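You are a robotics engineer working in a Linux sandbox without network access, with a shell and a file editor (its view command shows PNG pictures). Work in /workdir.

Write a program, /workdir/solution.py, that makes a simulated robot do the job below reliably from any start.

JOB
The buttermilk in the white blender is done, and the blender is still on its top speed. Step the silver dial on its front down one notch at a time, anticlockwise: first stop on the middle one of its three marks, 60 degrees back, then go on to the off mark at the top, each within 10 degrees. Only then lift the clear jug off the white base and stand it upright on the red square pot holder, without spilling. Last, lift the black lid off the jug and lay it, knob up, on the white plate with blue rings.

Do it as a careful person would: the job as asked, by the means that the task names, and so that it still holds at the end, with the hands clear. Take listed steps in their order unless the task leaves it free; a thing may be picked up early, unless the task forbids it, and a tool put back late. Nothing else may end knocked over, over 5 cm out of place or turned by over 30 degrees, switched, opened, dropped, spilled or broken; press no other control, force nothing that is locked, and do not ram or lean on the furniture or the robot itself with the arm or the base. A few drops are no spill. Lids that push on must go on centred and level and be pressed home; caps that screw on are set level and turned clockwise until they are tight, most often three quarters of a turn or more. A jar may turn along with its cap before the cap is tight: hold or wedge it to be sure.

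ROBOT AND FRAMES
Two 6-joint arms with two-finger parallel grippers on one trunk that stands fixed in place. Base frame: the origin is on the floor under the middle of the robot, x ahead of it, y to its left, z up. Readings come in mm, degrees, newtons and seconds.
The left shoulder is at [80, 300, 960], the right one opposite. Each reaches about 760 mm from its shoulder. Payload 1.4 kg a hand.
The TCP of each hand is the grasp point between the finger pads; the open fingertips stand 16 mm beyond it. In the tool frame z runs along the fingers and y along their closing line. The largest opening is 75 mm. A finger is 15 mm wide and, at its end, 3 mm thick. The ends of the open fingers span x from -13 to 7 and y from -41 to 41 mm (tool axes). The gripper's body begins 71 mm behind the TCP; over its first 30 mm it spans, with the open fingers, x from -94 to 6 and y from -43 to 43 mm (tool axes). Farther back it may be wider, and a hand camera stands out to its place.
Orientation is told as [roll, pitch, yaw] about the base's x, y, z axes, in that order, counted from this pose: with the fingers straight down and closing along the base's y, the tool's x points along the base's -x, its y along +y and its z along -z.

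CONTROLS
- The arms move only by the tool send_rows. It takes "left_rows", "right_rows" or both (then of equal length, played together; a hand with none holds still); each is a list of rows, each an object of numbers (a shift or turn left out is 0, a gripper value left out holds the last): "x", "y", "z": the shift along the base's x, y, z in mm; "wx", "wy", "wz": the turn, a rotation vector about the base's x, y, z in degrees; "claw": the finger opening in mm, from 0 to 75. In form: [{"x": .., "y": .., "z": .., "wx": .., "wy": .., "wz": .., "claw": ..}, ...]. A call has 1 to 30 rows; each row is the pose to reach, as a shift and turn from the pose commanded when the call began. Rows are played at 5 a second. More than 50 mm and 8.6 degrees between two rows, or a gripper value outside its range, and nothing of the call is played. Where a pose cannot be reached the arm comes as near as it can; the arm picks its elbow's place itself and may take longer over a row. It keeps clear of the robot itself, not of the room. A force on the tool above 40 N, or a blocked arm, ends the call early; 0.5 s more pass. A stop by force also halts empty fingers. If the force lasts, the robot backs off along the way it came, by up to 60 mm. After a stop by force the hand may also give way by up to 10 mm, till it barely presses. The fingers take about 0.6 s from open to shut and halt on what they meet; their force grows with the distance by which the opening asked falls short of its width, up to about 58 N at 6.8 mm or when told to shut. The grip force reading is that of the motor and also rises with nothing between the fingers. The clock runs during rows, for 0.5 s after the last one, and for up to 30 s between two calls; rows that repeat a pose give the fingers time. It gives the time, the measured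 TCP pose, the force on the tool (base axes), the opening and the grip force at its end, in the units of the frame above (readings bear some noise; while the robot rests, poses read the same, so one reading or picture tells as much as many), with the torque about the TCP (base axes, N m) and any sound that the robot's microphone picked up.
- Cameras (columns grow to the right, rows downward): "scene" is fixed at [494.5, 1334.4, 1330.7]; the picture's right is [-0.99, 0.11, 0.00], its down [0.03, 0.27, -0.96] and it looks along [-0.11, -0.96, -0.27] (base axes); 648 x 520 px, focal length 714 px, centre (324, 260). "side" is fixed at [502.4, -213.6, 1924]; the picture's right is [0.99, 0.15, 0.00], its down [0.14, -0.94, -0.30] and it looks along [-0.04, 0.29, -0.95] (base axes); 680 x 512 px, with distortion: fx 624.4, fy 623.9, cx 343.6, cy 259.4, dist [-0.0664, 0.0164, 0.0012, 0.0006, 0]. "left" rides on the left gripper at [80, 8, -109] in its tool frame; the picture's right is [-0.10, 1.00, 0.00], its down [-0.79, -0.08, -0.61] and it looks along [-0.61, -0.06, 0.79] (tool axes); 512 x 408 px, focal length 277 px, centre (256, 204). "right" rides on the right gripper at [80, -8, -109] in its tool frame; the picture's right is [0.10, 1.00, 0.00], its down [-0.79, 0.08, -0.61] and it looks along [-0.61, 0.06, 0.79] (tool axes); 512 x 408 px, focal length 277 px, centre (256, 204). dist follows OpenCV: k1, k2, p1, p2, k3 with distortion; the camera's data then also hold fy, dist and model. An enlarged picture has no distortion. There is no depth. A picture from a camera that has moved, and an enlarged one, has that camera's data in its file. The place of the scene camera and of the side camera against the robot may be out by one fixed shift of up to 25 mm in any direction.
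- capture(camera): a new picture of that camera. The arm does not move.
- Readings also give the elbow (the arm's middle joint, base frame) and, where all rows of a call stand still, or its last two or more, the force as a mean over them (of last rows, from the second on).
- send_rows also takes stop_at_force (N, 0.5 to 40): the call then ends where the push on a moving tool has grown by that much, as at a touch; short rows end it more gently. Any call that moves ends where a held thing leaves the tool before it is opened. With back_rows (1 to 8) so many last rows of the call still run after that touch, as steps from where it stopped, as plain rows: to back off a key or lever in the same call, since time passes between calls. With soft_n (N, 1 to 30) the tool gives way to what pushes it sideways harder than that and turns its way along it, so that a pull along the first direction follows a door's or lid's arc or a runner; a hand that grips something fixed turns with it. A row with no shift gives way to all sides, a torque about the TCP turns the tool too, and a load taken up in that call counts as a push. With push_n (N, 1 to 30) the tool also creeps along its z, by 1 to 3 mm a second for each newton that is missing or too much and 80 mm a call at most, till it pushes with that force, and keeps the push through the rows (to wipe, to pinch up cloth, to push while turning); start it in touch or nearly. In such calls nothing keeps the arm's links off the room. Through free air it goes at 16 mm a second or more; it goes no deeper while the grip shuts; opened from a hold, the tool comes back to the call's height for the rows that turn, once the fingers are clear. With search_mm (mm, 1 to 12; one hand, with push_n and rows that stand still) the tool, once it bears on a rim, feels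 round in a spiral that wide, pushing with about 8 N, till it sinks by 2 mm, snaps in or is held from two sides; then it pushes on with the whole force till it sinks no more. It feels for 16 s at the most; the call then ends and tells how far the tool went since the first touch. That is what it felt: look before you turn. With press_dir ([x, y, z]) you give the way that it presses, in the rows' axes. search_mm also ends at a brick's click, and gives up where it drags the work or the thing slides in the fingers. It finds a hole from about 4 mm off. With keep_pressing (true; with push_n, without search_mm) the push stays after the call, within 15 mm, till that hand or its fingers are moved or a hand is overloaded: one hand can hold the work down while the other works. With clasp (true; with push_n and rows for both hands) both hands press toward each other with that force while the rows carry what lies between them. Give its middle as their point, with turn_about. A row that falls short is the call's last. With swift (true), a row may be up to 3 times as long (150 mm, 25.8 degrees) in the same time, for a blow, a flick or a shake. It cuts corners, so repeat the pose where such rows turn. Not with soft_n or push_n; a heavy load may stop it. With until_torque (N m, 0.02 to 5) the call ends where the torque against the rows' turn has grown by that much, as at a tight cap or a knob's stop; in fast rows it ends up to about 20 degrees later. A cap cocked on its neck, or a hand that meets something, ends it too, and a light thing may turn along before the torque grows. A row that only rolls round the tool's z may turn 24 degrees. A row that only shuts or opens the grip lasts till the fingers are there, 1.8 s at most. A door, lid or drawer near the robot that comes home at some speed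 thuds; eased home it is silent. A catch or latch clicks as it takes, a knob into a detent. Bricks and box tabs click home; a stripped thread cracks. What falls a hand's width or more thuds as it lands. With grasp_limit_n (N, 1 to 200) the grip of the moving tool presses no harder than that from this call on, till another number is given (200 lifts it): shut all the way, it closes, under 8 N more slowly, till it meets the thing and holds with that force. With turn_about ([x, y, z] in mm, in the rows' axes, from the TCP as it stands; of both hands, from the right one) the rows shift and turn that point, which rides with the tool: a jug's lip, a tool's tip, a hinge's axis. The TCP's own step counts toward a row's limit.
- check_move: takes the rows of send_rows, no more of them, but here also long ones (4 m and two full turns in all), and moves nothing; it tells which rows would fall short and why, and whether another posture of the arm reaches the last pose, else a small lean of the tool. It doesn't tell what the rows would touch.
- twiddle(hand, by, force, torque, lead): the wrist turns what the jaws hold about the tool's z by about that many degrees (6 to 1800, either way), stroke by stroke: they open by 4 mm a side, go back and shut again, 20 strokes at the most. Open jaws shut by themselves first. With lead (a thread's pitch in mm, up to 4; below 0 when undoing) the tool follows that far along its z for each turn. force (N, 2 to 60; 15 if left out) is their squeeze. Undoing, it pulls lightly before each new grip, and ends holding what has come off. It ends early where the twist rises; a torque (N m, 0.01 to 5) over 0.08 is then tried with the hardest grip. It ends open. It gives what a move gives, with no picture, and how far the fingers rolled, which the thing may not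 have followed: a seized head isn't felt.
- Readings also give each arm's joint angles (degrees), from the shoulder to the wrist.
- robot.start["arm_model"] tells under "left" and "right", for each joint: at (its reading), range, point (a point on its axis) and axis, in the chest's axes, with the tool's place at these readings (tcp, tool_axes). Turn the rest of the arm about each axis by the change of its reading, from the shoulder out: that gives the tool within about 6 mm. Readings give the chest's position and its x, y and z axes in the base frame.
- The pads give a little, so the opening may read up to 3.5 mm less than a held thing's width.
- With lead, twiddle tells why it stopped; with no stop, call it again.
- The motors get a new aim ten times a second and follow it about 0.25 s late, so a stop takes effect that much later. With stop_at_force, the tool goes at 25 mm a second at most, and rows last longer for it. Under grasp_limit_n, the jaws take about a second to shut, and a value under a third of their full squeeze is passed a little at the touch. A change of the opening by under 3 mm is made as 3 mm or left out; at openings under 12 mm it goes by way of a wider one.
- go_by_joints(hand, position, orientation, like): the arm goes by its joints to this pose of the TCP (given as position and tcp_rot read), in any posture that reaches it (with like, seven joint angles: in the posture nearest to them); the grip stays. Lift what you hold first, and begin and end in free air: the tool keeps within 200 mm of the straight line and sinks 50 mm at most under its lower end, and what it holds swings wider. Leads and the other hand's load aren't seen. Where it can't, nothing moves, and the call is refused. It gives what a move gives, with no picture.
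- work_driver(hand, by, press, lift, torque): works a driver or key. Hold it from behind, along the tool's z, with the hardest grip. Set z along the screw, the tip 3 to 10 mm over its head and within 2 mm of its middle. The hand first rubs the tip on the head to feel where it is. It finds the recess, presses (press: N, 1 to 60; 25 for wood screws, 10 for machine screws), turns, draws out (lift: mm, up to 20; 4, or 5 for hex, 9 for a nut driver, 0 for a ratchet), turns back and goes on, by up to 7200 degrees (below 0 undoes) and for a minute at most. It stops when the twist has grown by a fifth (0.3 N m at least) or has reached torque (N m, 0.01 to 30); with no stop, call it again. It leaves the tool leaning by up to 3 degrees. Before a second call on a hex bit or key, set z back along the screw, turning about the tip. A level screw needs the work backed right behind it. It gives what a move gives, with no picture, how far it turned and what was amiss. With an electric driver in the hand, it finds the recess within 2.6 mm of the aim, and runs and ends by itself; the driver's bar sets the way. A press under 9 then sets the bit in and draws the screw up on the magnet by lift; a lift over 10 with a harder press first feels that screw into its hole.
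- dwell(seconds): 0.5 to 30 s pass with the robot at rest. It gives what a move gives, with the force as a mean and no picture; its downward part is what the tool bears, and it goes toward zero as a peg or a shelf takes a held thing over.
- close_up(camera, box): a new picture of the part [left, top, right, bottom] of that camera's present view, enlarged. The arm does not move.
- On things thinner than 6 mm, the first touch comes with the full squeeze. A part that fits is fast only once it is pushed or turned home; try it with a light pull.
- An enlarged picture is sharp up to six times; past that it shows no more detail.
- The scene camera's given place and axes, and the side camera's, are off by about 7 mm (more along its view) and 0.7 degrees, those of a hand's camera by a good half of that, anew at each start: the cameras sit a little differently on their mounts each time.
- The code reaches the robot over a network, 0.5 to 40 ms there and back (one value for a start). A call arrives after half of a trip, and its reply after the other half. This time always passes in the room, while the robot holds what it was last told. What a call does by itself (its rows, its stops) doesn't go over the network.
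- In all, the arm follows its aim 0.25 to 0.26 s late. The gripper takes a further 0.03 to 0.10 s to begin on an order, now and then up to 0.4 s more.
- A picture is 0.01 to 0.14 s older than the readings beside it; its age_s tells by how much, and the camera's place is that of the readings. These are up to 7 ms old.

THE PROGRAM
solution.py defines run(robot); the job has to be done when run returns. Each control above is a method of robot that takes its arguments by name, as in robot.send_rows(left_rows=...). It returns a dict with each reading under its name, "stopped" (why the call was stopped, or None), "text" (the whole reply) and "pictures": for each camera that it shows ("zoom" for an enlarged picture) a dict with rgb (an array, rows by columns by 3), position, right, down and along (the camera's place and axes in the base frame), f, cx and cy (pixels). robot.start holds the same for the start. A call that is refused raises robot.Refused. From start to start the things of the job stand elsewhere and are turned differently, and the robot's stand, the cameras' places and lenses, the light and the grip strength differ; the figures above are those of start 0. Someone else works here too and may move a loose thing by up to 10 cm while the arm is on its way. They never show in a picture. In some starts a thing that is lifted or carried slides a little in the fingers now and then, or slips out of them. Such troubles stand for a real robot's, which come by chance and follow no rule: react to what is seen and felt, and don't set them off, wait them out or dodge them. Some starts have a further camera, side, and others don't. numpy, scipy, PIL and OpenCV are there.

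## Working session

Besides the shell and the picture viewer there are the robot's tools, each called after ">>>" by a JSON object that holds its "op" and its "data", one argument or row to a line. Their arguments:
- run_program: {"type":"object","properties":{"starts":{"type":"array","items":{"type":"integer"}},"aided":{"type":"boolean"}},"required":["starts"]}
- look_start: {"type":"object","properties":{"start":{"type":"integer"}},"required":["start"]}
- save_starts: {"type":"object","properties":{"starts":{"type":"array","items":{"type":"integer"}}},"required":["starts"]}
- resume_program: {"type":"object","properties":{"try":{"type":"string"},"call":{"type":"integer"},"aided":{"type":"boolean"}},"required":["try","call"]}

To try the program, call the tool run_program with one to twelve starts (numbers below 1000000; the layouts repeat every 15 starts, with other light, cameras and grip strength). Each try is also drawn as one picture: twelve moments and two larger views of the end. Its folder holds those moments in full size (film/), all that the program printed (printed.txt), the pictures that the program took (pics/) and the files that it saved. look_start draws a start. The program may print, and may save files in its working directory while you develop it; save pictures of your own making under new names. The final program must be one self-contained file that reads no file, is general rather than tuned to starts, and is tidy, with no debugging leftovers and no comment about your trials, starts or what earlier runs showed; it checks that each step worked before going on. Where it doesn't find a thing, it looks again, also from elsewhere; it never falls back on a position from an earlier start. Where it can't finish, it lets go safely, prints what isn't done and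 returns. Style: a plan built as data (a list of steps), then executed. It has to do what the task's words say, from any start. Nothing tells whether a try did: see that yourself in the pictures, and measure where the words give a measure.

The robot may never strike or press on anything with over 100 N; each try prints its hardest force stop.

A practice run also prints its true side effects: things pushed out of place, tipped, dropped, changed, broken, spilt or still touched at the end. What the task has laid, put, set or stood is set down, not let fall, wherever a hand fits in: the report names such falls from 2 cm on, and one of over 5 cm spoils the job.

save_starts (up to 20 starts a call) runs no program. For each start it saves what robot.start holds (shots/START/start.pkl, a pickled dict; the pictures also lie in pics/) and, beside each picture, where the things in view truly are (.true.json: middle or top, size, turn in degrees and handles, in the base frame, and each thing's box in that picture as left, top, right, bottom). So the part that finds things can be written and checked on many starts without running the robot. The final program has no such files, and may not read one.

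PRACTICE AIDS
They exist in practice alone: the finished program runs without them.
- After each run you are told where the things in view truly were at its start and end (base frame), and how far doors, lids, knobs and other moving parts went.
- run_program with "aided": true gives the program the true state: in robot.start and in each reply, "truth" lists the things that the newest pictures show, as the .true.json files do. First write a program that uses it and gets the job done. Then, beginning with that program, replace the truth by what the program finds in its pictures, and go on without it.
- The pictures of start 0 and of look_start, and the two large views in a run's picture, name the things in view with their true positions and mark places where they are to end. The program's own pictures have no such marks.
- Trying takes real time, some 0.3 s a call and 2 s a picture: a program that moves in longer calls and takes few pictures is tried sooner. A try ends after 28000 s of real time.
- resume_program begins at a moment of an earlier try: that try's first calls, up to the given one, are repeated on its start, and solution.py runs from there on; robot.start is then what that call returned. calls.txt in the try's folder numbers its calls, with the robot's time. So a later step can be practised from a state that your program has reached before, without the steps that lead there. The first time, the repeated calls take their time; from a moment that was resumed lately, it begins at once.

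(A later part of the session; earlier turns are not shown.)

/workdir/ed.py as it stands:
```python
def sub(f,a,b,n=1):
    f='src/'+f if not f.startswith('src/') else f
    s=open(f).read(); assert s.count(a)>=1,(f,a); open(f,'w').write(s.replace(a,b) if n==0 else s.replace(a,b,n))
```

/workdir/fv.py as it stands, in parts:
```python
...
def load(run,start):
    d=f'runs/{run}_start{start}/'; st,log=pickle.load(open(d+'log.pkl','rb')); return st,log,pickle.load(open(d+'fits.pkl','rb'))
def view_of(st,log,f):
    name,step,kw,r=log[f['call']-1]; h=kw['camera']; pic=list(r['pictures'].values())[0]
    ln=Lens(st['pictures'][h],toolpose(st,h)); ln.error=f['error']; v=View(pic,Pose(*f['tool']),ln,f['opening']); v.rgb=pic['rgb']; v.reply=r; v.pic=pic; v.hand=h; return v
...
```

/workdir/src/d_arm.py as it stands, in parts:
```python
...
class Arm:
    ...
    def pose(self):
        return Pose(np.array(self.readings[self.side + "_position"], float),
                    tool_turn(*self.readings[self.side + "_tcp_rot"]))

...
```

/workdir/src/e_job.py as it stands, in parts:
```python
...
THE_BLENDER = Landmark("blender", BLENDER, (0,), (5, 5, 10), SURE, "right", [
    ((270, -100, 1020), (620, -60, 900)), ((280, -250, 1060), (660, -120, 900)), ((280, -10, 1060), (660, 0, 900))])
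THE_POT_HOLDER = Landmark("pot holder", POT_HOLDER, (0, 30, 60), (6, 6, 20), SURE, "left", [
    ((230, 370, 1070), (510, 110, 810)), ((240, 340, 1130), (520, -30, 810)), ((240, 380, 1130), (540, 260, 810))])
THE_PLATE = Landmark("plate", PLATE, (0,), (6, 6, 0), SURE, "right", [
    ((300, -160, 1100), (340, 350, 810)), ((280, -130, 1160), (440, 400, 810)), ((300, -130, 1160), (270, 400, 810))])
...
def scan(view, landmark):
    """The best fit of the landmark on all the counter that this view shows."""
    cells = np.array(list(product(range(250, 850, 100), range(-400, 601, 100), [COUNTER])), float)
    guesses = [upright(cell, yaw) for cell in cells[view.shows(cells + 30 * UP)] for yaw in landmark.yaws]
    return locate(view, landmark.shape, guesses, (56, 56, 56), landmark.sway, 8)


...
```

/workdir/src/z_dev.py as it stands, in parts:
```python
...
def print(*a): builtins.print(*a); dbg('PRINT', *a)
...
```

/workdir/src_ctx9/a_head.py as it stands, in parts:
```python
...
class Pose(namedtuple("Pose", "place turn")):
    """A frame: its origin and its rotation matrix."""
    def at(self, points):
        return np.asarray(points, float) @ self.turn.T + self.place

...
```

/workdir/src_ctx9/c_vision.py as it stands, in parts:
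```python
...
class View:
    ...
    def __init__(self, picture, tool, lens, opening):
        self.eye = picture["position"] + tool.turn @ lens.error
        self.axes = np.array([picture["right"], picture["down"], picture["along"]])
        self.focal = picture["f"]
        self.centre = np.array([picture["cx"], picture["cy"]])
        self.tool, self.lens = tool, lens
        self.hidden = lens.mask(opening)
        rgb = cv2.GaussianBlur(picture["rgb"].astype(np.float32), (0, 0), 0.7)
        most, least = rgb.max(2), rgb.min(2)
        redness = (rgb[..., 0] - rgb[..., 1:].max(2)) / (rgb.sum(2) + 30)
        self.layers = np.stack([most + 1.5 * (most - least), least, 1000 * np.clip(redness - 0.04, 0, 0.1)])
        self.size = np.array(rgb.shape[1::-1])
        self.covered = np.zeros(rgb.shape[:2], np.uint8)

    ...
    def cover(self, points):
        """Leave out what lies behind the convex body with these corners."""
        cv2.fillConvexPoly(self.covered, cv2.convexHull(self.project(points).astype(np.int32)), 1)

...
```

```bash
cd /workdir && cp -r src src_ctx10 && for s in 025_start41 025_start43 027_start23 037_start73 051_start77; do echo $s; grep -E "fit POT|PRINT" runs/$s/dbg.txt | cut -c1-130; done
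```

```text
025_start41
    fit POT_HOLDER 0.99 at [465.9  97.5 803.2] moved  rot [-2.5  0.9 -1. ] 10.3s
    fit POT_HOLDER 1.00 at [465.7  94.1 802.8] moved [-0.2 -3.4 -0.4] rot [-2.1  1.1 -1. ] 0.5s
    fit POT_HOLDER 1.00 at [466.1  95.1 802.7] moved [ 0.4  1.  -0. ] rot [-2.1  1.1 -0.8] 0.7s
    fit POT_HOLDER 0.99 at [466.   95.4 802.7] moved [-0.1  0.3 -0. ] rot [-2.1  1.1 -0.8] 0.2s
    fit POT_HOLDER 0.92 at [466.6  95.8 802.7] moved [ 0.6  0.4 -0. ] rot [-2.1  1.1 -0.6] 0.2s
    fit POT_HOLDER 0.99 at [467.   96.  802.7] moved [ 0.4  0.2 -0. ] rot [-2.1  1.1 -0.5] 0.2s
PRINT Looking again: the jug has come down beside its place.
    fit POT_HOLDER 0.99 at [461.2  93.4 802.7] moved  rot [-2.4  0.7 -1.4] 3.9s
    fit POT_HOLDER 1.00 at [460.4  90.5 802.5] moved [-0.8 -3.  -0.2] rot [-2.1  1.1 -1.3] 0.3s
    fit POT_HOLDER 1.00 at [460.4  90.5 802.5] moved [ 0.  0. -0.] rot [-2.1  1.1 -1.3] 0.2s
    fit POT_HOLDER 1.00 at [460.5  90.5 802.5] moved [ 0.1  0.  -0. ] rot [-2.1  1.1 -1.4] 0.2s
    fit POT_HOLDER 1.00 at [460.5  90.6 802.5] moved [ 0.   0.1 -0. ] rot [-2.1  1.1 -1.3] 0.2s
    fit POT_HOLDER 0.99 at [469.6  98.  802.1] moved [ 9.1  7.4 -0.4] rot [-2.1  1.1 -1.4] 0.2s
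    fit POT_HOLDER 0.99 at [469.4  98.  802.1] moved [-0.2  0.   0. ] rot [-2.1  1.1 -1.5] 0.1s
PRINT Trouble: the jug is not squarely on the pot holder.
    fit POT_HOLDER 0.73 at [470.3  98.6 801.7] moved  rot [-2.2  0.2 -2.4] 4.0s
    fit POT_HOLDER 0.72 at [468.5  96.7 802.9] moved [-1.8 -1.8  1.3] rot [-1.9  1.  -2.4] 0.4s
    fit POT_HOLDER 0.96 at [468.   97.1 802.9] moved [-0.5  0.4 -0. ] rot [-1.9  1.  -2.5] 0.4s
    fit POT_HOLDER 0.99 at [467.9  97.  802.9] moved [-0.1 -0.1  0. ] rot [-1.9  1.  -2.6] 0.3s
    fit POT_HOLDER 0.99 at [467.9  97.1 802.9] moved [-0.   0.1 -0. ] rot [-1.9  1.  -2.5] 0.3s
    fit POT_HOLDER 0.99 at [467.9  97.1 802.9] moved [-0. -0.  0.] rot [-1.9  1.  -2.5] 0.3s
    fit POT_HOLDER 1.00 at [473.5 102.2 802.7] moved [ 5.6  5.1 -0.3] rot [-1.9  1.1 -2. ] 0.2s
    fit POT_HOLDER 1.00 at [473.8 102.5 802.7] moved [ 0.3  0.3 -0. ] rot [-1.9  1.1 -1.9] 0.2s
PRINT Done.
025_start43
    fit POT_HOLDER 0.98 at [465.6 114.4 798.9] moved  rot [ 0.6  0.5 -1.3] 8.8s
    fit POT_HOLDER 1.00 at [465.8 109.7 796.7] moved [ 0.2 -4.7 -2.2] rot [ 1.1  0.5 -1.3] 1.0s
    fit POT_HOLDER 0.99 at [466.3 110.5 796.7] moved [0.4 0.9 0. ] rot [ 1.1  0.5 -1.2] 0.9s
    fit POT_HOLDER 0.98 at [466.1 110.7 796.7] moved [-0.2  0.1  0. ] rot [ 1.1  0.5 -1.3] 0.3s
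    fit POT_HOLDER 0.93 at [466.7 110.2 796.7] moved [ 0.6 -0.4 -0. ] rot [ 1.1  0.5 -1.7] 0.2s
    fit POT_HOLDER 0.95 at [466.7 110.2 796.7] moved [-0. -0. -0.] rot [ 1.1  0.5 -1.6] 0.2s
    fit POT_HOLDER 0.96 at [466.6 110.3 796.7] moved [-0.   0.1  0. ] rot [ 1.1  0.5 -1.7] 0.2s
    fit POT_HOLDER 0.94 at [466.5 110.2 796.7] moved [-0.2 -0.   0. ] rot [ 1.1  0.5 -1.6] 0.2s
    fit POT_HOLDER 0.95 at [466.3 111.5 796.7] moved [-0.2  1.2  0. ] rot [ 1.1  0.5 -1.2] 0.2s
PRINT Looking again: the jug has come down beside its place.
    fit POT_HOLDER 0.98 at [465.2 116.5 799.3] moved  rot [ 0.7  0.5 -1.2] 4.0s
    fit POT_HOLDER 1.00 at [466.  111.3 796.8] moved [ 0.8 -5.3 -2.5] rot [ 1.1  0.4 -1.3] 0.3s
    fit POT_HOLDER 0.99 at [466.1 111.3 796.8] moved [0.1 0.  0. ] rot [ 1.1  0.4 -1.2] 0.2s
    fit POT_HOLDER 0.99 at [465.9 111.5 796.8] moved [-0.2  0.2  0. ] rot [ 1.1  0.4 -1.3] 0.2s
    fit POT_HOLDER 0.77 at [468.1 108.7 796.7] moved [ 2.2 -2.8 -0.1] rot [ 1.1  0.4 -2.9] 0.3s
    fit POT_HOLDER 0.83 at [467.6 110.6 796.8] moved [-0.6  1.9  0. ] rot [ 1.1  0.4 -2.6] 0.2s
    fit POT_HOLDER 0.86 at [467.1 111.8 796.8] moved [-0.5  1.2  0. ] rot [ 1.1  0.4 -2.3] 0.2s
    fit POT_HOLDER 0.86 at [466.6 112.8 796.8] moved [-0.5  1.   0. ] rot [ 1.1  0.4 -1.7] 0.2s
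    fit POT_HOLDER 0.96 at [466.6 112.8 796.8] moved [0.1 0.  0. ] rot [ 1.1  0.4 -1.5] 0.1s
PRINT Looking again: the jug has come down beside its place.
    fit POT_HOLDER 0.98 at [466.4 117.4 798.9] moved  rot [ 0.6  0.3 -1.5] 7.0s
    fit POT_HOLDER 0.99 at [466.2 112.8 797.2] moved [-0.3 -4.6 -1.7] rot [ 1.1  0.4 -1.6] 0.5s
    fit POT_HOLDER 0.99 at [466.3 112.9 797.2] moved [0.1 0.2 0. ] rot [ 1.1  0.4 -1.6] 0.3s
    fit POT_HOLDER 0.98 at [466.2 112.9 797.2] moved [-0.1 -0.   0. ] rot [ 1.1  0.4 -1.7] 0.4s
    fit POT_HOLDER 0.85 at [467.4 114.1 797.2] moved [1.2 1.2 0. ] rot [ 1.1  0.4 -1.4] 0.2s
    fit POT_HOLDER 0.87 at [467.5 114.1 797.2] moved [ 0.1  0.  -0. ] rot [ 1.1  0.4 -1.3] 0.2s
    fit POT_HOLDER 0.85 at [467.5 114.1 797.2] moved [-0.1 -0.  -0. ] rot [ 1.1  0.4 -1.3] 0.2s
    fit POT_HOLDER 0.86 at [467.4 114.1 797.2] moved [-0. -0.  0.] rot [ 1.1  0.4 -1.3] 0.2s
    fit POT_HOLDER 1.00 at [467.6 114.1 797.2] moved [ 0.2  0.  -0. ] rot [ 1.1  0.4 -1.2] 0.2s
PRINT Looking again: the jug has come down beside its place.
    fit POT_HOLDER 0.98 at [467.1 118.9 799.5] moved  rot [ 0.7  0.4 -1.2] 4.9s
    fit POT_HOLDER 1.00 at [467.6 114.1 797.2] moved [ 0.5 -4.8 -2.4] rot [ 1.1  0.4 -1.3] 0.5s
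    fit POT_HOLDER 1.00 at [467.6 114.1 797.2] moved [0.1 0.  0. ] rot [ 1.1  0.4 -1.3] 0.4s
    fit POT_HOLDER 0.98 at [467.4 114.2 797.2] moved [-0.2  0.1  0. ] rot [ 1.1  0.4 -1.3] 0.5s
    fit POT_HOLDER 0.85 at [467.5 114.2 797.2] moved [ 0.1  0.  -0. ] rot [ 1.1  0.4 -1.3] 0.4s
    fit POT_HOLDER 0.85 at [467.6 114.3 797.2] moved [0. 0. 0.] rot [ 1.1  0.4 -1.5] 0.2s
    fit POT_HOLDER 0.85 at [467.6 114.3 797.2] moved [0. 0. 0.] rot [ 1.1  0.4 -1.4] 0.4s
    fit POT_HOLDER 0.86 at [467.5 114.3 797.2] moved [-0. -0. -0.] rot [ 1.1  0.4 -1.5] 0.4s
    fit POT_HOLDER 1.00 at [467.8 114.1 797.2] moved [ 0.2 -0.1 -0. ] rot [ 1.1  0.4 -1.2] 0.3s
PRINT Looking again: the jug has come down beside its place.
    fit POT_HOLDER 0.98 at [467.2 119.1 799.9] moved  rot [ 0.7  0.5 -1.1] 4.7s
    fit POT_HOLDER 1.00 at [467.5 113.9 796.9] moved [ 0.3 -5.2 -2.9] rot [ 1.1  0.4 -1.3] 0.4s
PRINT Trouble: the jug does not come to rest on the pot holder.
    fit POT_HOLDER 0.96 at [467.3 129.2 797.2] moved  rot [ 0.1  0.2 -5.5] 5.3s
    fit POT_HOLDER 0.97 at [465.4 128.  798.1] moved [-1.9 -1.2  0.9] rot [ 1.3  0.8 -5.1] 0.5s
PRINT Trouble: the handle is not where it was seen.
    fit POT_HOLDER 0.96 at [467.  129.2 797.5] moved  rot [ 0.2  0.3 -5.5] 4.4s
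    fit POT_HOLDER 0.95 at [465.2 128.  797.8] moved [-1.8 -1.3  0.3] rot [ 1.3  0.8 -5. ] 0.4s
PRINT Trouble: the jug is nowhere to be seen.
    fit POT_HOLDER 0.95 at [466.8 129.4 797.5] moved  rot [ 0.1  0.4 -5.4] 4.3s
    fit POT_HOLDER 0.95 at [465.6 127.9 798.1] moved [-1.2 -1.5  0.5] rot [ 1.3  0.7 -5. ] 0.4s
PRINT Trouble: the jug is nowhere to be seen.
PRINT Not done: stand the jug on the pot holder; lay the lid on the plate; take the hands clear.
027_start23
    fit POT_HOLDER 0.97 at [464.8 158.8 814.5] moved  rot [-0.3 -0.8 -2.8] 3.8s
    fit POT_HOLDER 0.98 at [468.4 153.4 809. ] moved [ 3.6 -5.3 -5.5] rot [ 0.1 -0.8 -2.7] 0.3s
PRINT Trouble: the right arm stopped: stopped (right hand): the held thing left the tool; the commanded pose is now the measured o
    fit POT_HOLDER 0.75 at [440.8 147.6 768.1] moved  rot [-1.7 -5.1 65.4] 3.8s
    fit POT_HOLDER 0.71 at [423.  151.  775.1] moved [-17.9   3.5   7. ] rot [ -4.2 -12.2  70.4] 0.2s
PRINT Trouble: the jug is nowhere to be seen.
    fit POT_HOLDER 0.74 at [441.  147.4 768.4] moved  rot [-1.3 -5.2 65.4] 3.4s
    fit POT_HOLDER 0.71 at [422.5 152.7 776.3] moved [-18.5   5.3   7.9] rot [ -4.1 -11.6  70. ] 0.2s
PRINT Trouble: the jug is nowhere to be seen.
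    fit POT_HOLDER 0.75 at [440.9 147.7 768.3] moved  rot [-1.3 -5.5 65.4] 6.9s
    fit POT_HOLDER 0.72 at [423.5 149.4 773.5] moved [-17.4   1.8   5.2] rot [ -4.3 -13.1  71.1] 0.4s
PRINT Trouble: the jug is nowhere to be seen.
PRINT Not done: stand the jug on the pot holder; lay the lid on the plate; take the hands clear.
037_start73
    fit POT_HOLDER 0.97 at [462.1 116.4 802.2] moved  rot [ 0.2  0.9 -1.1] 12.2s
    fit POT_HOLDER 0.98 at [464.9 109.7 797.4] moved [ 2.7 -6.7 -4.8] rot [ 0.6  0.6 -1.2] 0.4s
    fit POT_HOLDER 0.98 at [464.6 109.7 797.4] moved [-0.2 -0.   0. ] rot [ 0.6  0.6 -1.1] 0.6s
    fit POT_HOLDER 0.97 at [464.3 110.3 797.4] moved [-0.3  0.6  0. ] rot [ 0.6  0.6 -1.5] 0.2s
    fit POT_HOLDER 0.70 at [462.6 108.6 797.4] moved [-1.7 -1.7 -0. ] rot [ 0.6  0.7 -6.3] 0.3s
PRINT Looking again: the pot holder has been moved.
    fit POT_HOLDER 0.96 at [460.9 114.1 801.6] moved  rot [ 0.2  0.8 -6.1] 5.2s
    fit POT_HOLDER 0.98 at [462.4 108.3 797.6] moved [ 1.5 -5.9 -4.1] rot [ 0.8  0.8 -5.9] 0.5s
    fit POT_HOLDER 0.98 at [462.3 108.3 797.6] moved [-0.1  0.   0. ] rot [ 0.8  0.8 -5.9] 0.4s
    fit POT_HOLDER 0.97 at [462.1 109.2 797.6] moved [-0.3  0.9  0. ] rot [ 0.8  0.8 -6.2] 0.4s
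    fit POT_HOLDER 0.77 at [462.5 109.8 797.6] moved [0.4 0.6 0. ] rot [ 0.8  0.8 -6. ] 0.4s
    fit POT_HOLDER 0.75 at [462.4 109.9 797.6] moved [-0.1  0.1  0. ] rot [ 0.8  0.8 -6.1] 0.4s
    fit POT_HOLDER 0.75 at [462.4 109.  797.6] moved [-0.  -0.9 -0. ] rot [ 0.8  0.8 -6. ] 0.4s
    fit POT_HOLDER 0.75 at [462.4 109.3 797.6] moved [0.  0.3 0. ] rot [ 0.8  0.8 -6.1] 0.4s
    fit POT_HOLDER 0.92 at [462.3 108.4 797.6] moved [-0.1 -0.9 -0. ] rot [ 0.8  0.8 -5.9] 0.3s
PRINT Looking again: the jug has come down beside its place.
    fit POT_HOLDER 0.98 at [460.5 114.4 801.8] moved  rot [ 0.4  0.8 -5.8] 6.8s
    fit POT_HOLDER 0.98 at [462.4 107.8 797.3] moved [ 1.9 -6.6 -4.5] rot [ 0.8  0.7 -5.8] 0.5s
    fit POT_HOLDER 0.98 at [462.4 107.9 797.3] moved [0.  0.1 0. ] rot [ 0.8  0.7 -5.8] 0.4s
    fit POT_HOLDER 0.98 at [462.2 108.5 797.3] moved [-0.2  0.6  0. ] rot [ 0.8  0.7 -6.1] 0.4s
    fit POT_HOLDER 0.71 at [462.7 108.9 797.3] moved [0.4 0.5 0. ] rot [ 0.8  0.7 -5.7] 0.3s
    fit POT_HOLDER 0.72 at [462.9 109.1 797.3] moved [ 0.2  0.1 -0. ] rot [ 0.8  0.7 -5.9] 0.4s
    fit POT_HOLDER 0.71 at [462.8 108.9 797.3] moved [-0.1 -0.1 -0. ] rot [ 0.8  0.7 -6. ] 0.2s
    fit POT_HOLDER 0.72 at [462.9 109.  797.3] moved [ 0.1  0.  -0. ] rot [ 0.8  0.7 -5.8] 0.2s
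    fit POT_HOLDER 0.92 at [463.  108.3 797.3] moved [ 0.1 -0.6 -0. ] rot [ 0.8  0.7 -5.8] 0.2s
PRINT Looking again: the jug has come down beside its place.
    fit POT_HOLDER 0.98 at [460.7 114.5 801.5] moved  rot [ 0.3  0.8 -5.9] 4.4s
    fit POT_HOLDER 0.98 at [462.6 108.1 797.4] moved [ 1.9 -6.4 -4.1] rot [ 0.8  0.7 -5.9] 0.3s
    fit POT_HOLDER 0.98 at [462.8 108.1 797.4] moved [ 0.2 -0.  -0. ] rot [ 0.8  0.7 -5.8] 0.3s
    fit POT_HOLDER 0.98 at [462.5 108.4 797.4] moved [-0.2  0.3  0. ] rot [ 0.8  0.7 -6.2] 0.3s
    fit POT_HOLDER 0.97 at [462.5 108.9 797.4] moved [0.  0.4 0. ] rot [ 0.8  0.7 -6.2] 0.4s
    fit POT_HOLDER 0.97 at [462.7 108.5 797.4] moved [ 0.1 -0.4 -0. ] rot [ 0.8  0.7 -5.9] 0.3s
    fit POT_HOLDER 0.98 at [462.7 108.7 797.4] moved [-0.   0.2  0. ] rot [ 0.8  0.7 -6.3] 0.4s
    fit POT_HOLDER 0.65 at [462.7 109.1 797.4] moved [-0.   0.4  0. ] rot [ 0.8  0.7 -5.8] 0.3s
PRINT Looking again: the pot holder has been moved.
    fit POT_HOLDER 0.98 at [460.3 115.4 802.6] moved  rot [ 0.5  0.9 -5.6] 5.8s
    fit POT_HOLDER 0.98 at [462.2 108.  797.7] moved [ 1.9 -7.4 -4.9] rot [ 0.8  0.8 -5.9] 0.4s
PRINT Trouble: the jug does not come to rest on the pot holder.
PRINT Trouble: the right arm stopped: stopped in row 2 (right hand): the arm was blocked; the commanded pose is now the measured o
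    fit POT_HOLDER 0.91 at [472.5 136.6 800.9] moved  rot [0.1 1.4 4.6] 4.8s
    fit POT_HOLDER 0.93 at [474.8 130.8 796.7] moved [ 2.3 -5.8 -4.2] rot [0.6 0.7 4.4] 0.4s
PRINT Trouble: the jug is nowhere to be seen.
    fit POT_HOLDER 0.93 at [472.1 136.5 800.9] moved  rot [0.1 1.5 4.6] 5.1s
    fit POT_HOLDER 0.93 at [475.3 130.8 796.2] moved [ 3.2 -5.7 -4.7] rot [0.5 0.6 4.3] 0.4s
PRINT Trouble: the jug is nowhere to be seen.
    fit POT_HOLDER 0.93 at [473.3 135.5 799.8] moved  rot [0.1 1.1 4.3] 5.6s
    fit POT_HOLDER 0.93 at [475.  130.9 796.6] moved [ 1.7 -4.6 -3.2] rot [0.5 0.7 4.3] 0.5s
PRINT Trouble: the jug is nowhere to be seen.
PRINT Not done: stand the jug on the pot holder; lay the lid on the plate; take the hands clear.
051_start77
    fit POT_HOLDER 0.96 at [613.4 147.9 793.5] moved  rot [-1.5  1.1  3.4] 26.6s
    fit POT_HOLDER 0.98 at [620.  141.5 790.3] moved [ 6.6 -6.4 -3.2] rot [-1.7  2.3  2.5] 0.6s
    fit POT_HOLDER 0.98 at [619.5 141.4 790.3] moved [-0.5 -0.1  0. ] rot [-1.7  2.3  2.5] 0.4s
    fit POT_HOLDER 0.91 at [618.9 141.5 790.3] moved [-0.6  0.   0. ] rot [-1.7  2.3  2.5] 0.4s
    fit POT_HOLDER 0.97 at [619.2 141.3 790.3] moved [ 0.3 -0.2 -0. ] rot [-1.7  2.3  2.5] 0.3s
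    fit POT_HOLDER 0.96 at [621.9 142.8 790.2] moved [ 2.7  1.5 -0.2] rot [-1.7  2.3  2.6] 0.6s
    fit POT_HOLDER 0.96 at [620.1 141.2 790.3] moved [-1.8 -1.6  0.1] rot [-1.7  2.3  2.1] 0.7s
PRINT Done.
```

```bash
cd /workdir && python3 - <<'E'
from ed import sub
sub('c_vision.py','''        most, least = rgb.max(2), rgb.min(2)
        redness = (rgb[..., 0] - rgb[..., 1:].max(2)) / (rgb.sum(2) + 30)
''','''        most, least = rgb.max(2), rgb.min(2)
        red, green, blue = np.moveaxis(rgb, 2, 0)
        redness = (red - green - np.abs(green - blue)) / (rgb.sum(2) + 30)  # none for brown wood
''')
E
cat > m21.py <<'E'
from fv import *
import os,time
os.environ['OMP_NUM_THREADS']='1'
part=int(sys.argv[1]); which=sys.argv[2].split(',')
LM={'POT_HOLDER':THE_POT_HOLDER,'PLATE':THE_PLATE,'BLENDER':THE_BLENDER}
ds=[d for d in sorted(glob.glob('runs/*_start*')) if d[5:8] in sys.argv[3].split(',')]
for d in ds[part::2]:
    run,start=d[5:].split('_start')
    st,log,fits=load(run,start)
    for name in which:
        fs=[f for f in fits if f['name']==name and len(f['guesses'])>1]
        if name=='BLENDER': fs=fs[:2]
        else: fs=fs[:1]
        for f in fs:
            v=view_of(st,log,f); p=Pose(*f['pose']); t=time.time()
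            s=scan(v,LM[name]); t=time.time()-t
            pts=np.concatenate([q.points for q in LM[name].shape]); v.cover(s.pose.at(pts*[1.15,1.15,1]))
            s2=scan(v,LM[name])
            print(run,start,name,v.hand,f"was {f['support']:.2f} now {s.support:.2f} moved",np.round(s.pose.place-p.place),f"false {s2.support:.2f} at",np.round(s2.pose.place),f'{t:.1f}s',flush=True)
E
export OMP_NUM_THREADS=1 OPENBLAS_NUM_THREADS=1; (python3 m21.py 0 POT_HOLDER 032,037,051 > o0.txt 2>&1 & python3 m21.py 1 POT_HOLDER 032,037,051 > o1.txt 2>&1; wait); sort o0.txt o1.txt
```

```text
032 51 POT_HOLDER left was 0.94 now 0.94 moved [ 4. -4. -4.] false 0.00 at [581. 352. 722.] 8.9s
032 52 POT_HOLDER left was 0.97 now 0.99 moved [ 4. -3. -3.] false 0.52 at [619. 334. 740.] 8.9s
032 53 POT_HOLDER left was 0.98 now 0.98 moved [ 4. -3. -4.] false 0.00 at [560. 115. 752.] 6.8s
032 54 POT_HOLDER left was 0.96 now 0.97 moved [ 3. -3. -3.] false 0.00 at [534. 144. 768.] 7.1s
032 55 POT_HOLDER left was 0.95 now 0.97 moved [ 4. -3. -3.] false 0.54 at [626. 331. 771.] 8.7s
032 56 POT_HOLDER left was 0.98 now 0.97 moved [ 3. -4. -4.] false 0.00 at [558. 340. 744.] 6.7s
032 57 POT_HOLDER left was 0.95 now 0.95 moved [ 2. -2. -2.] false 0.46 at [563. 323. 730.] 8.0s
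032 58 POT_HOLDER left was 0.98 now 0.98 moved [ 1. -1. -1.] false 0.39 at [558. 375. 767.] 6.9s
032 59 POT_HOLDER left was 0.96 now 0.97 moved [ 4. -5. -6.] false 0.00 at [484.  82. 752.] 6.5s
032 60 POT_HOLDER left was 0.98 now 0.98 moved [ 1. -2. -2.] false 0.39 at [625. 351. 746.] 6.8s
032 61 POT_HOLDER left was 0.96 now 0.98 moved [ 1. -1. -1.] false 0.00 at [610.  95. 744.] 7.3s
032 62 POT_HOLDER left was 0.96 now 0.96 moved [ 5. -3. -3.] false 0.54 at [587. 344. 738.] 6.8s
037 63 POT_HOLDER left was 0.91 now 0.94 moved [ 2. -3. -3.] false 0.52 at [560. 269. 711.] 6.9s
037 64 POT_HOLDER left was 0.95 now 0.96 moved [ 7. -8. -6.] false 0.35 at [647. 300. 755.] 5.4s
037 65 POT_HOLDER left was 0.97 now 0.99 moved [ 6. -6. -6.] false 0.54 at [592. 350. 758.] 6.4s
037 66 POT_HOLDER left was 0.96 now 0.96 moved [ 1. -1. -1.] false 0.00 at [542. 340. 744.] 6.4s
037 67 POT_HOLDER left was 0.97 now 0.97 moved [ 3. -2. -2.] false 0.50 at [565. 348. 776.] 6.4s
037 68 POT_HOLDER left was 0.98 now 0.98 moved [-0.  0.  0.] false 0.00 at [577.  66. 744.] 7.0s
037 69 POT_HOLDER left was 0.96 now 0.96 moved [ 1. -1. -1.] false 0.00 at [526. 132. 776.] 7.0s
037 70 POT_HOLDER left was 0.95 now 0.96 moved [ 3. -2. -3.] false 0.58 at [610. 345. 774.] 5.6s
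037 71 POT_HOLDER left was 0.98 now 0.98 moved [ 0. -0. -1.] false 0.00 at [510.  52. 776.] 5.7s
037 72 POT_HOLDER left was 0.94 now 0.94 moved [ 4. -4. -4.] false 0.44 at [595. 351. 764.] 6.1s
037 73 POT_HOLDER left was 0.97 now 0.99 moved [ 3. -3. -4.] false 0.00 at [566. 356. 744.] 6.1s
037 74 POT_HOLDER left was 0.99 now 0.99 moved [ 2. -2. -3.] false 0.10 at [ 635. -193.  760.] 6.4s
051 75 POT_HOLDER left was 0.97 now 0.98 moved [ 2. -3. -3.] false 0.41 at [597. 359. 766.] 6.6s
051 76 POT_HOLDER left was 0.97 now 0.98 moved [ 2. -1. -2.] false 0.00 at [618.  76. 741.] 6.3s
051 77 POT_HOLDER left was 0.96 now 0.95 moved [ 1. -1. -1.] false 0.50 at [584. 342. 737.] 5.9s
051 78 POT_HOLDER left was 0.94 now 0.97 moved [ 5. -6. -6.] false 0.48 at [566. 272. 709.] 6.4s
051 79 POT_HOLDER left was 0.96 now 0.97 moved [ 5. -6. -5.] false 0.29 at [557. 321. 773.] 7.2s
051 80 POT_HOLDER left was 0.98 now 0.99 moved [ 4. -3. -3.] false 0.65 at [636. 338. 727.] 6.1s
051 81 POT_HOLDER left was 0.97 now 0.94 moved [-29. 391.  14.] false 0.00 at [598. 339. 703.] 6.5s
051 82 POT_HOLDER left was 0.98 now 0.99 moved [ 1. -1. -1.] false 0.50 at [606. 339. 742.] 6.3s
```

```bash
cd /workdir && export OMP_NUM_THREADS=1 OPENBLAS_NUM_THREADS=1; (python3 m21.py 0 PLATE,BLENDER 037,051 > o0.txt 2>&1 & python3 m21.py 1 PLATE,BLENDER 037,051 > o1.txt 2>&1; wait); sort -k3,4 o0.txt o1.txt | sed 's/moved \[[-0. ]*\]//'
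```

```text
037 63 BLENDER left was 0.90 now 0.90  false 0.48 at [ 631. -414.  818.] 4.0s
037 64 BLENDER left was 0.88 now 0.88  false 0.41 at [700. 284. 815.] 3.9s
037 65 BLENDER left was 0.81 now 0.81  false 0.57 at [ 223. -212.  796.] 4.5s
037 66 BLENDER left was 0.90 now 0.90  false 0.49 at [518. 372. 875.] 4.7s
037 67 BLENDER left was 0.88 now 0.88  false 0.44 at [ 383. -276.  862.] 3.6s
037 68 BLENDER left was 0.77 now 0.77  false 0.60 at [ 191. -208.  756.] 3.7s
037 69 BLENDER left was 0.84 now 0.84  false 0.52 at [ 735. -415.  861.] 4.5s
037 70 BLENDER left was 0.94 now 0.94  false 0.39 at [ 355. -217.  789.] 3.6s
037 71 BLENDER left was 0.84 now 0.84  false 0.57 at [ 215. -288.  789.] 4.1s
037 72 BLENDER left was 0.81 now 0.81  false 0.50 at [503. 367. 899.] 4.3s
037 73 BLENDER left was 0.82 now 0.82  false 0.49 at [ 204. -232.  778.] 3.6s
037 74 BLENDER left was 0.81 now 0.81  false 0.34 at [294.  76. 756.] 5.1s
051 75 BLENDER left was 0.88 now 0.88  false 0.50 at [ 245. -239.  800.] 3.1s
051 76 BLENDER left was 0.77 now 0.77  false 0.52 at [536. 420. 886.] 4.0s
051 77 BLENDER left was 0.80 now 0.80  false 0.40 at [597. 275. 847.] 4.0s
051 78 BLENDER left was 0.88 now 0.88  false 0.49 at [659.  -5. 857.] 3.6s
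051 79 BLENDER left was 0.86 now 0.86  false 0.41 at [ 239. -427.  746.] 3.7s
051 80 BLENDER left was 0.84 now 0.84  false 0.61 at [ 222. -215.  793.] 3.6s
051 81 BLENDER left was 0.84 now 0.84  false 0.53 at [ 238. -441.  754.] 2.8s
051 82 BLENDER left was 0.90 now 0.90  false 0.43 at [ 392. -284.  863.] 3.4s
037 63 BLENDER right was 0.99 now 0.99  false 0.37 at [543. 237. 824.] 2.4s
037 64 BLENDER right was 1.00 now 1.00  false 0.40 at [702. 320. 860.] 2.0s
037 65 BLENDER right was 1.00 now 1.00  false 0.52 at [710. 390. 841.] 2.2s
037 66 BLENDER right was 1.00 now 1.00  false 0.40 at [689. 453. 809.] 2.3s
037 67 BLENDER right was 1.00 now 1.00  false 0.38 at [677. 425. 772.] 1.7s
037 68 BLENDER right was 1.00 now 1.00  false 0.37 at [724. 511. 818.] 2.0s
037 69 BLENDER right was 1.00 now 1.00  false 0.43 at [575. 327. 819.] 2.0s
037 70 BLENDER right was 1.00 now 1.00  false 0.41 at [594. 353. 820.] 2.4s
037 71 BLENDER right was 1.00 now 1.00  false 0.44 at [680. 434. 774.] 1.6s
037 72 BLENDER right was 1.00 now 1.00  false 0.39 at [668. 425. 749.] 1.6s
037 73 BLENDER right was 1.00 now 1.00  false 0.41 at [607. 347. 823.] 2.2s
037 74 BLENDER right was 1.00 now 1.00  false 0.38 at [604. 332. 783.] 1.4s
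051 75 BLENDER right was 1.00 now 1.00  false 0.44 at [683. 446. 795.] 1.9s
051 76 BLENDER right was 1.00 now 1.00  false 0.53 at [773. 505. 838.] 2.2s
051 77 BLENDER right was 1.00 now 1.00  false 0.38 at [557. 125. 827.] 1.9s
051 78 BLENDER right was 0.99 now 0.99  false 0.51 at [636. 313. 780.] 1.7s
051 79 BLENDER right was 1.00 now 1.00  false 0.45 at [717. 329. 854.] 2.2s
051 80 BLENDER right was 1.00 now 1.00  false 0.56 at [730. 400. 778.] 1.5s
051 81 BLENDER right was 1.00 now 1.00  false 0.41 at [670. 441. 807.] 2.1s
051 82 BLENDER right was 1.00 now 1.00  false 0.41 at [683. 430. 771.] 1.5s
037 63 PLATE right was 0.99 now 0.99  false 0.66 at [661. 183. 824.] 3.8s
037 64 PLATE right was 0.95 now 0.95  false 0.46 at [705. 159. 847.] 3.2s
037 65 PLATE right was 1.00 now 1.00  false 0.49 at [761. 563. 866.] 3.4s
037 66 PLATE right was 1.00 now 1.00  false 0.74 at [652. 212. 776.] 2.9s
037 67 PLATE right was 0.99 now 0.99  false 0.75 at [680. 204. 758.] 3.5s
037 68 PLATE right was 1.00 now 1.00  false 0.58 at [390. 154. 790.] 3.4s
037 69 PLATE right was 1.00 now 1.00  false 0.45 at [707. 326. 848.] 3.0s
037 70 PLATE right was 1.00 now 1.00  false 0.67 at [659. 238. 781.] 2.8s
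037 71 PLATE right was 1.00 now 1.00  false 0.68 at [591. 157. 802.] 2.9s
037 72 PLATE right was 0.99 now 0.99  false 0.49 at [720. 343. 835.] 3.1s
037 74 PLATE right was 1.00 now 1.00  false 0.55 at [679. 634. 847.] 2.5s
051 75 PLATE right was 1.00 now 1.00  false 0.64 at [595. 190. 781.] 2.6s
051 76 PLATE right was 1.00 now 1.00  false 0.65 at [670. 273. 766.] 2.8s
051 77 PLATE right was 1.00 now 1.00  false 0.36 at [527. 405. 837.] 3.5s
051 78 PLATE right was 0.99 now 0.99  false 0.58 at [688. 189. 811.] 2.7s
051 79 PLATE right was 0.96 now 0.96  false 0.40 at [698. 292. 820.] 2.5s
051 80 PLATE right was 1.00 now 1.00  false 0.52 at [686. 190. 856.] 3.0s
051 81 PLATE right was 1.00 now 1.00  false 0.71 at [656. 225. 766.] 2.7s
051 82 PLATE right was 1.00 now 1.00  false 0.48 at [634. 209. 743.] 3.5s
```

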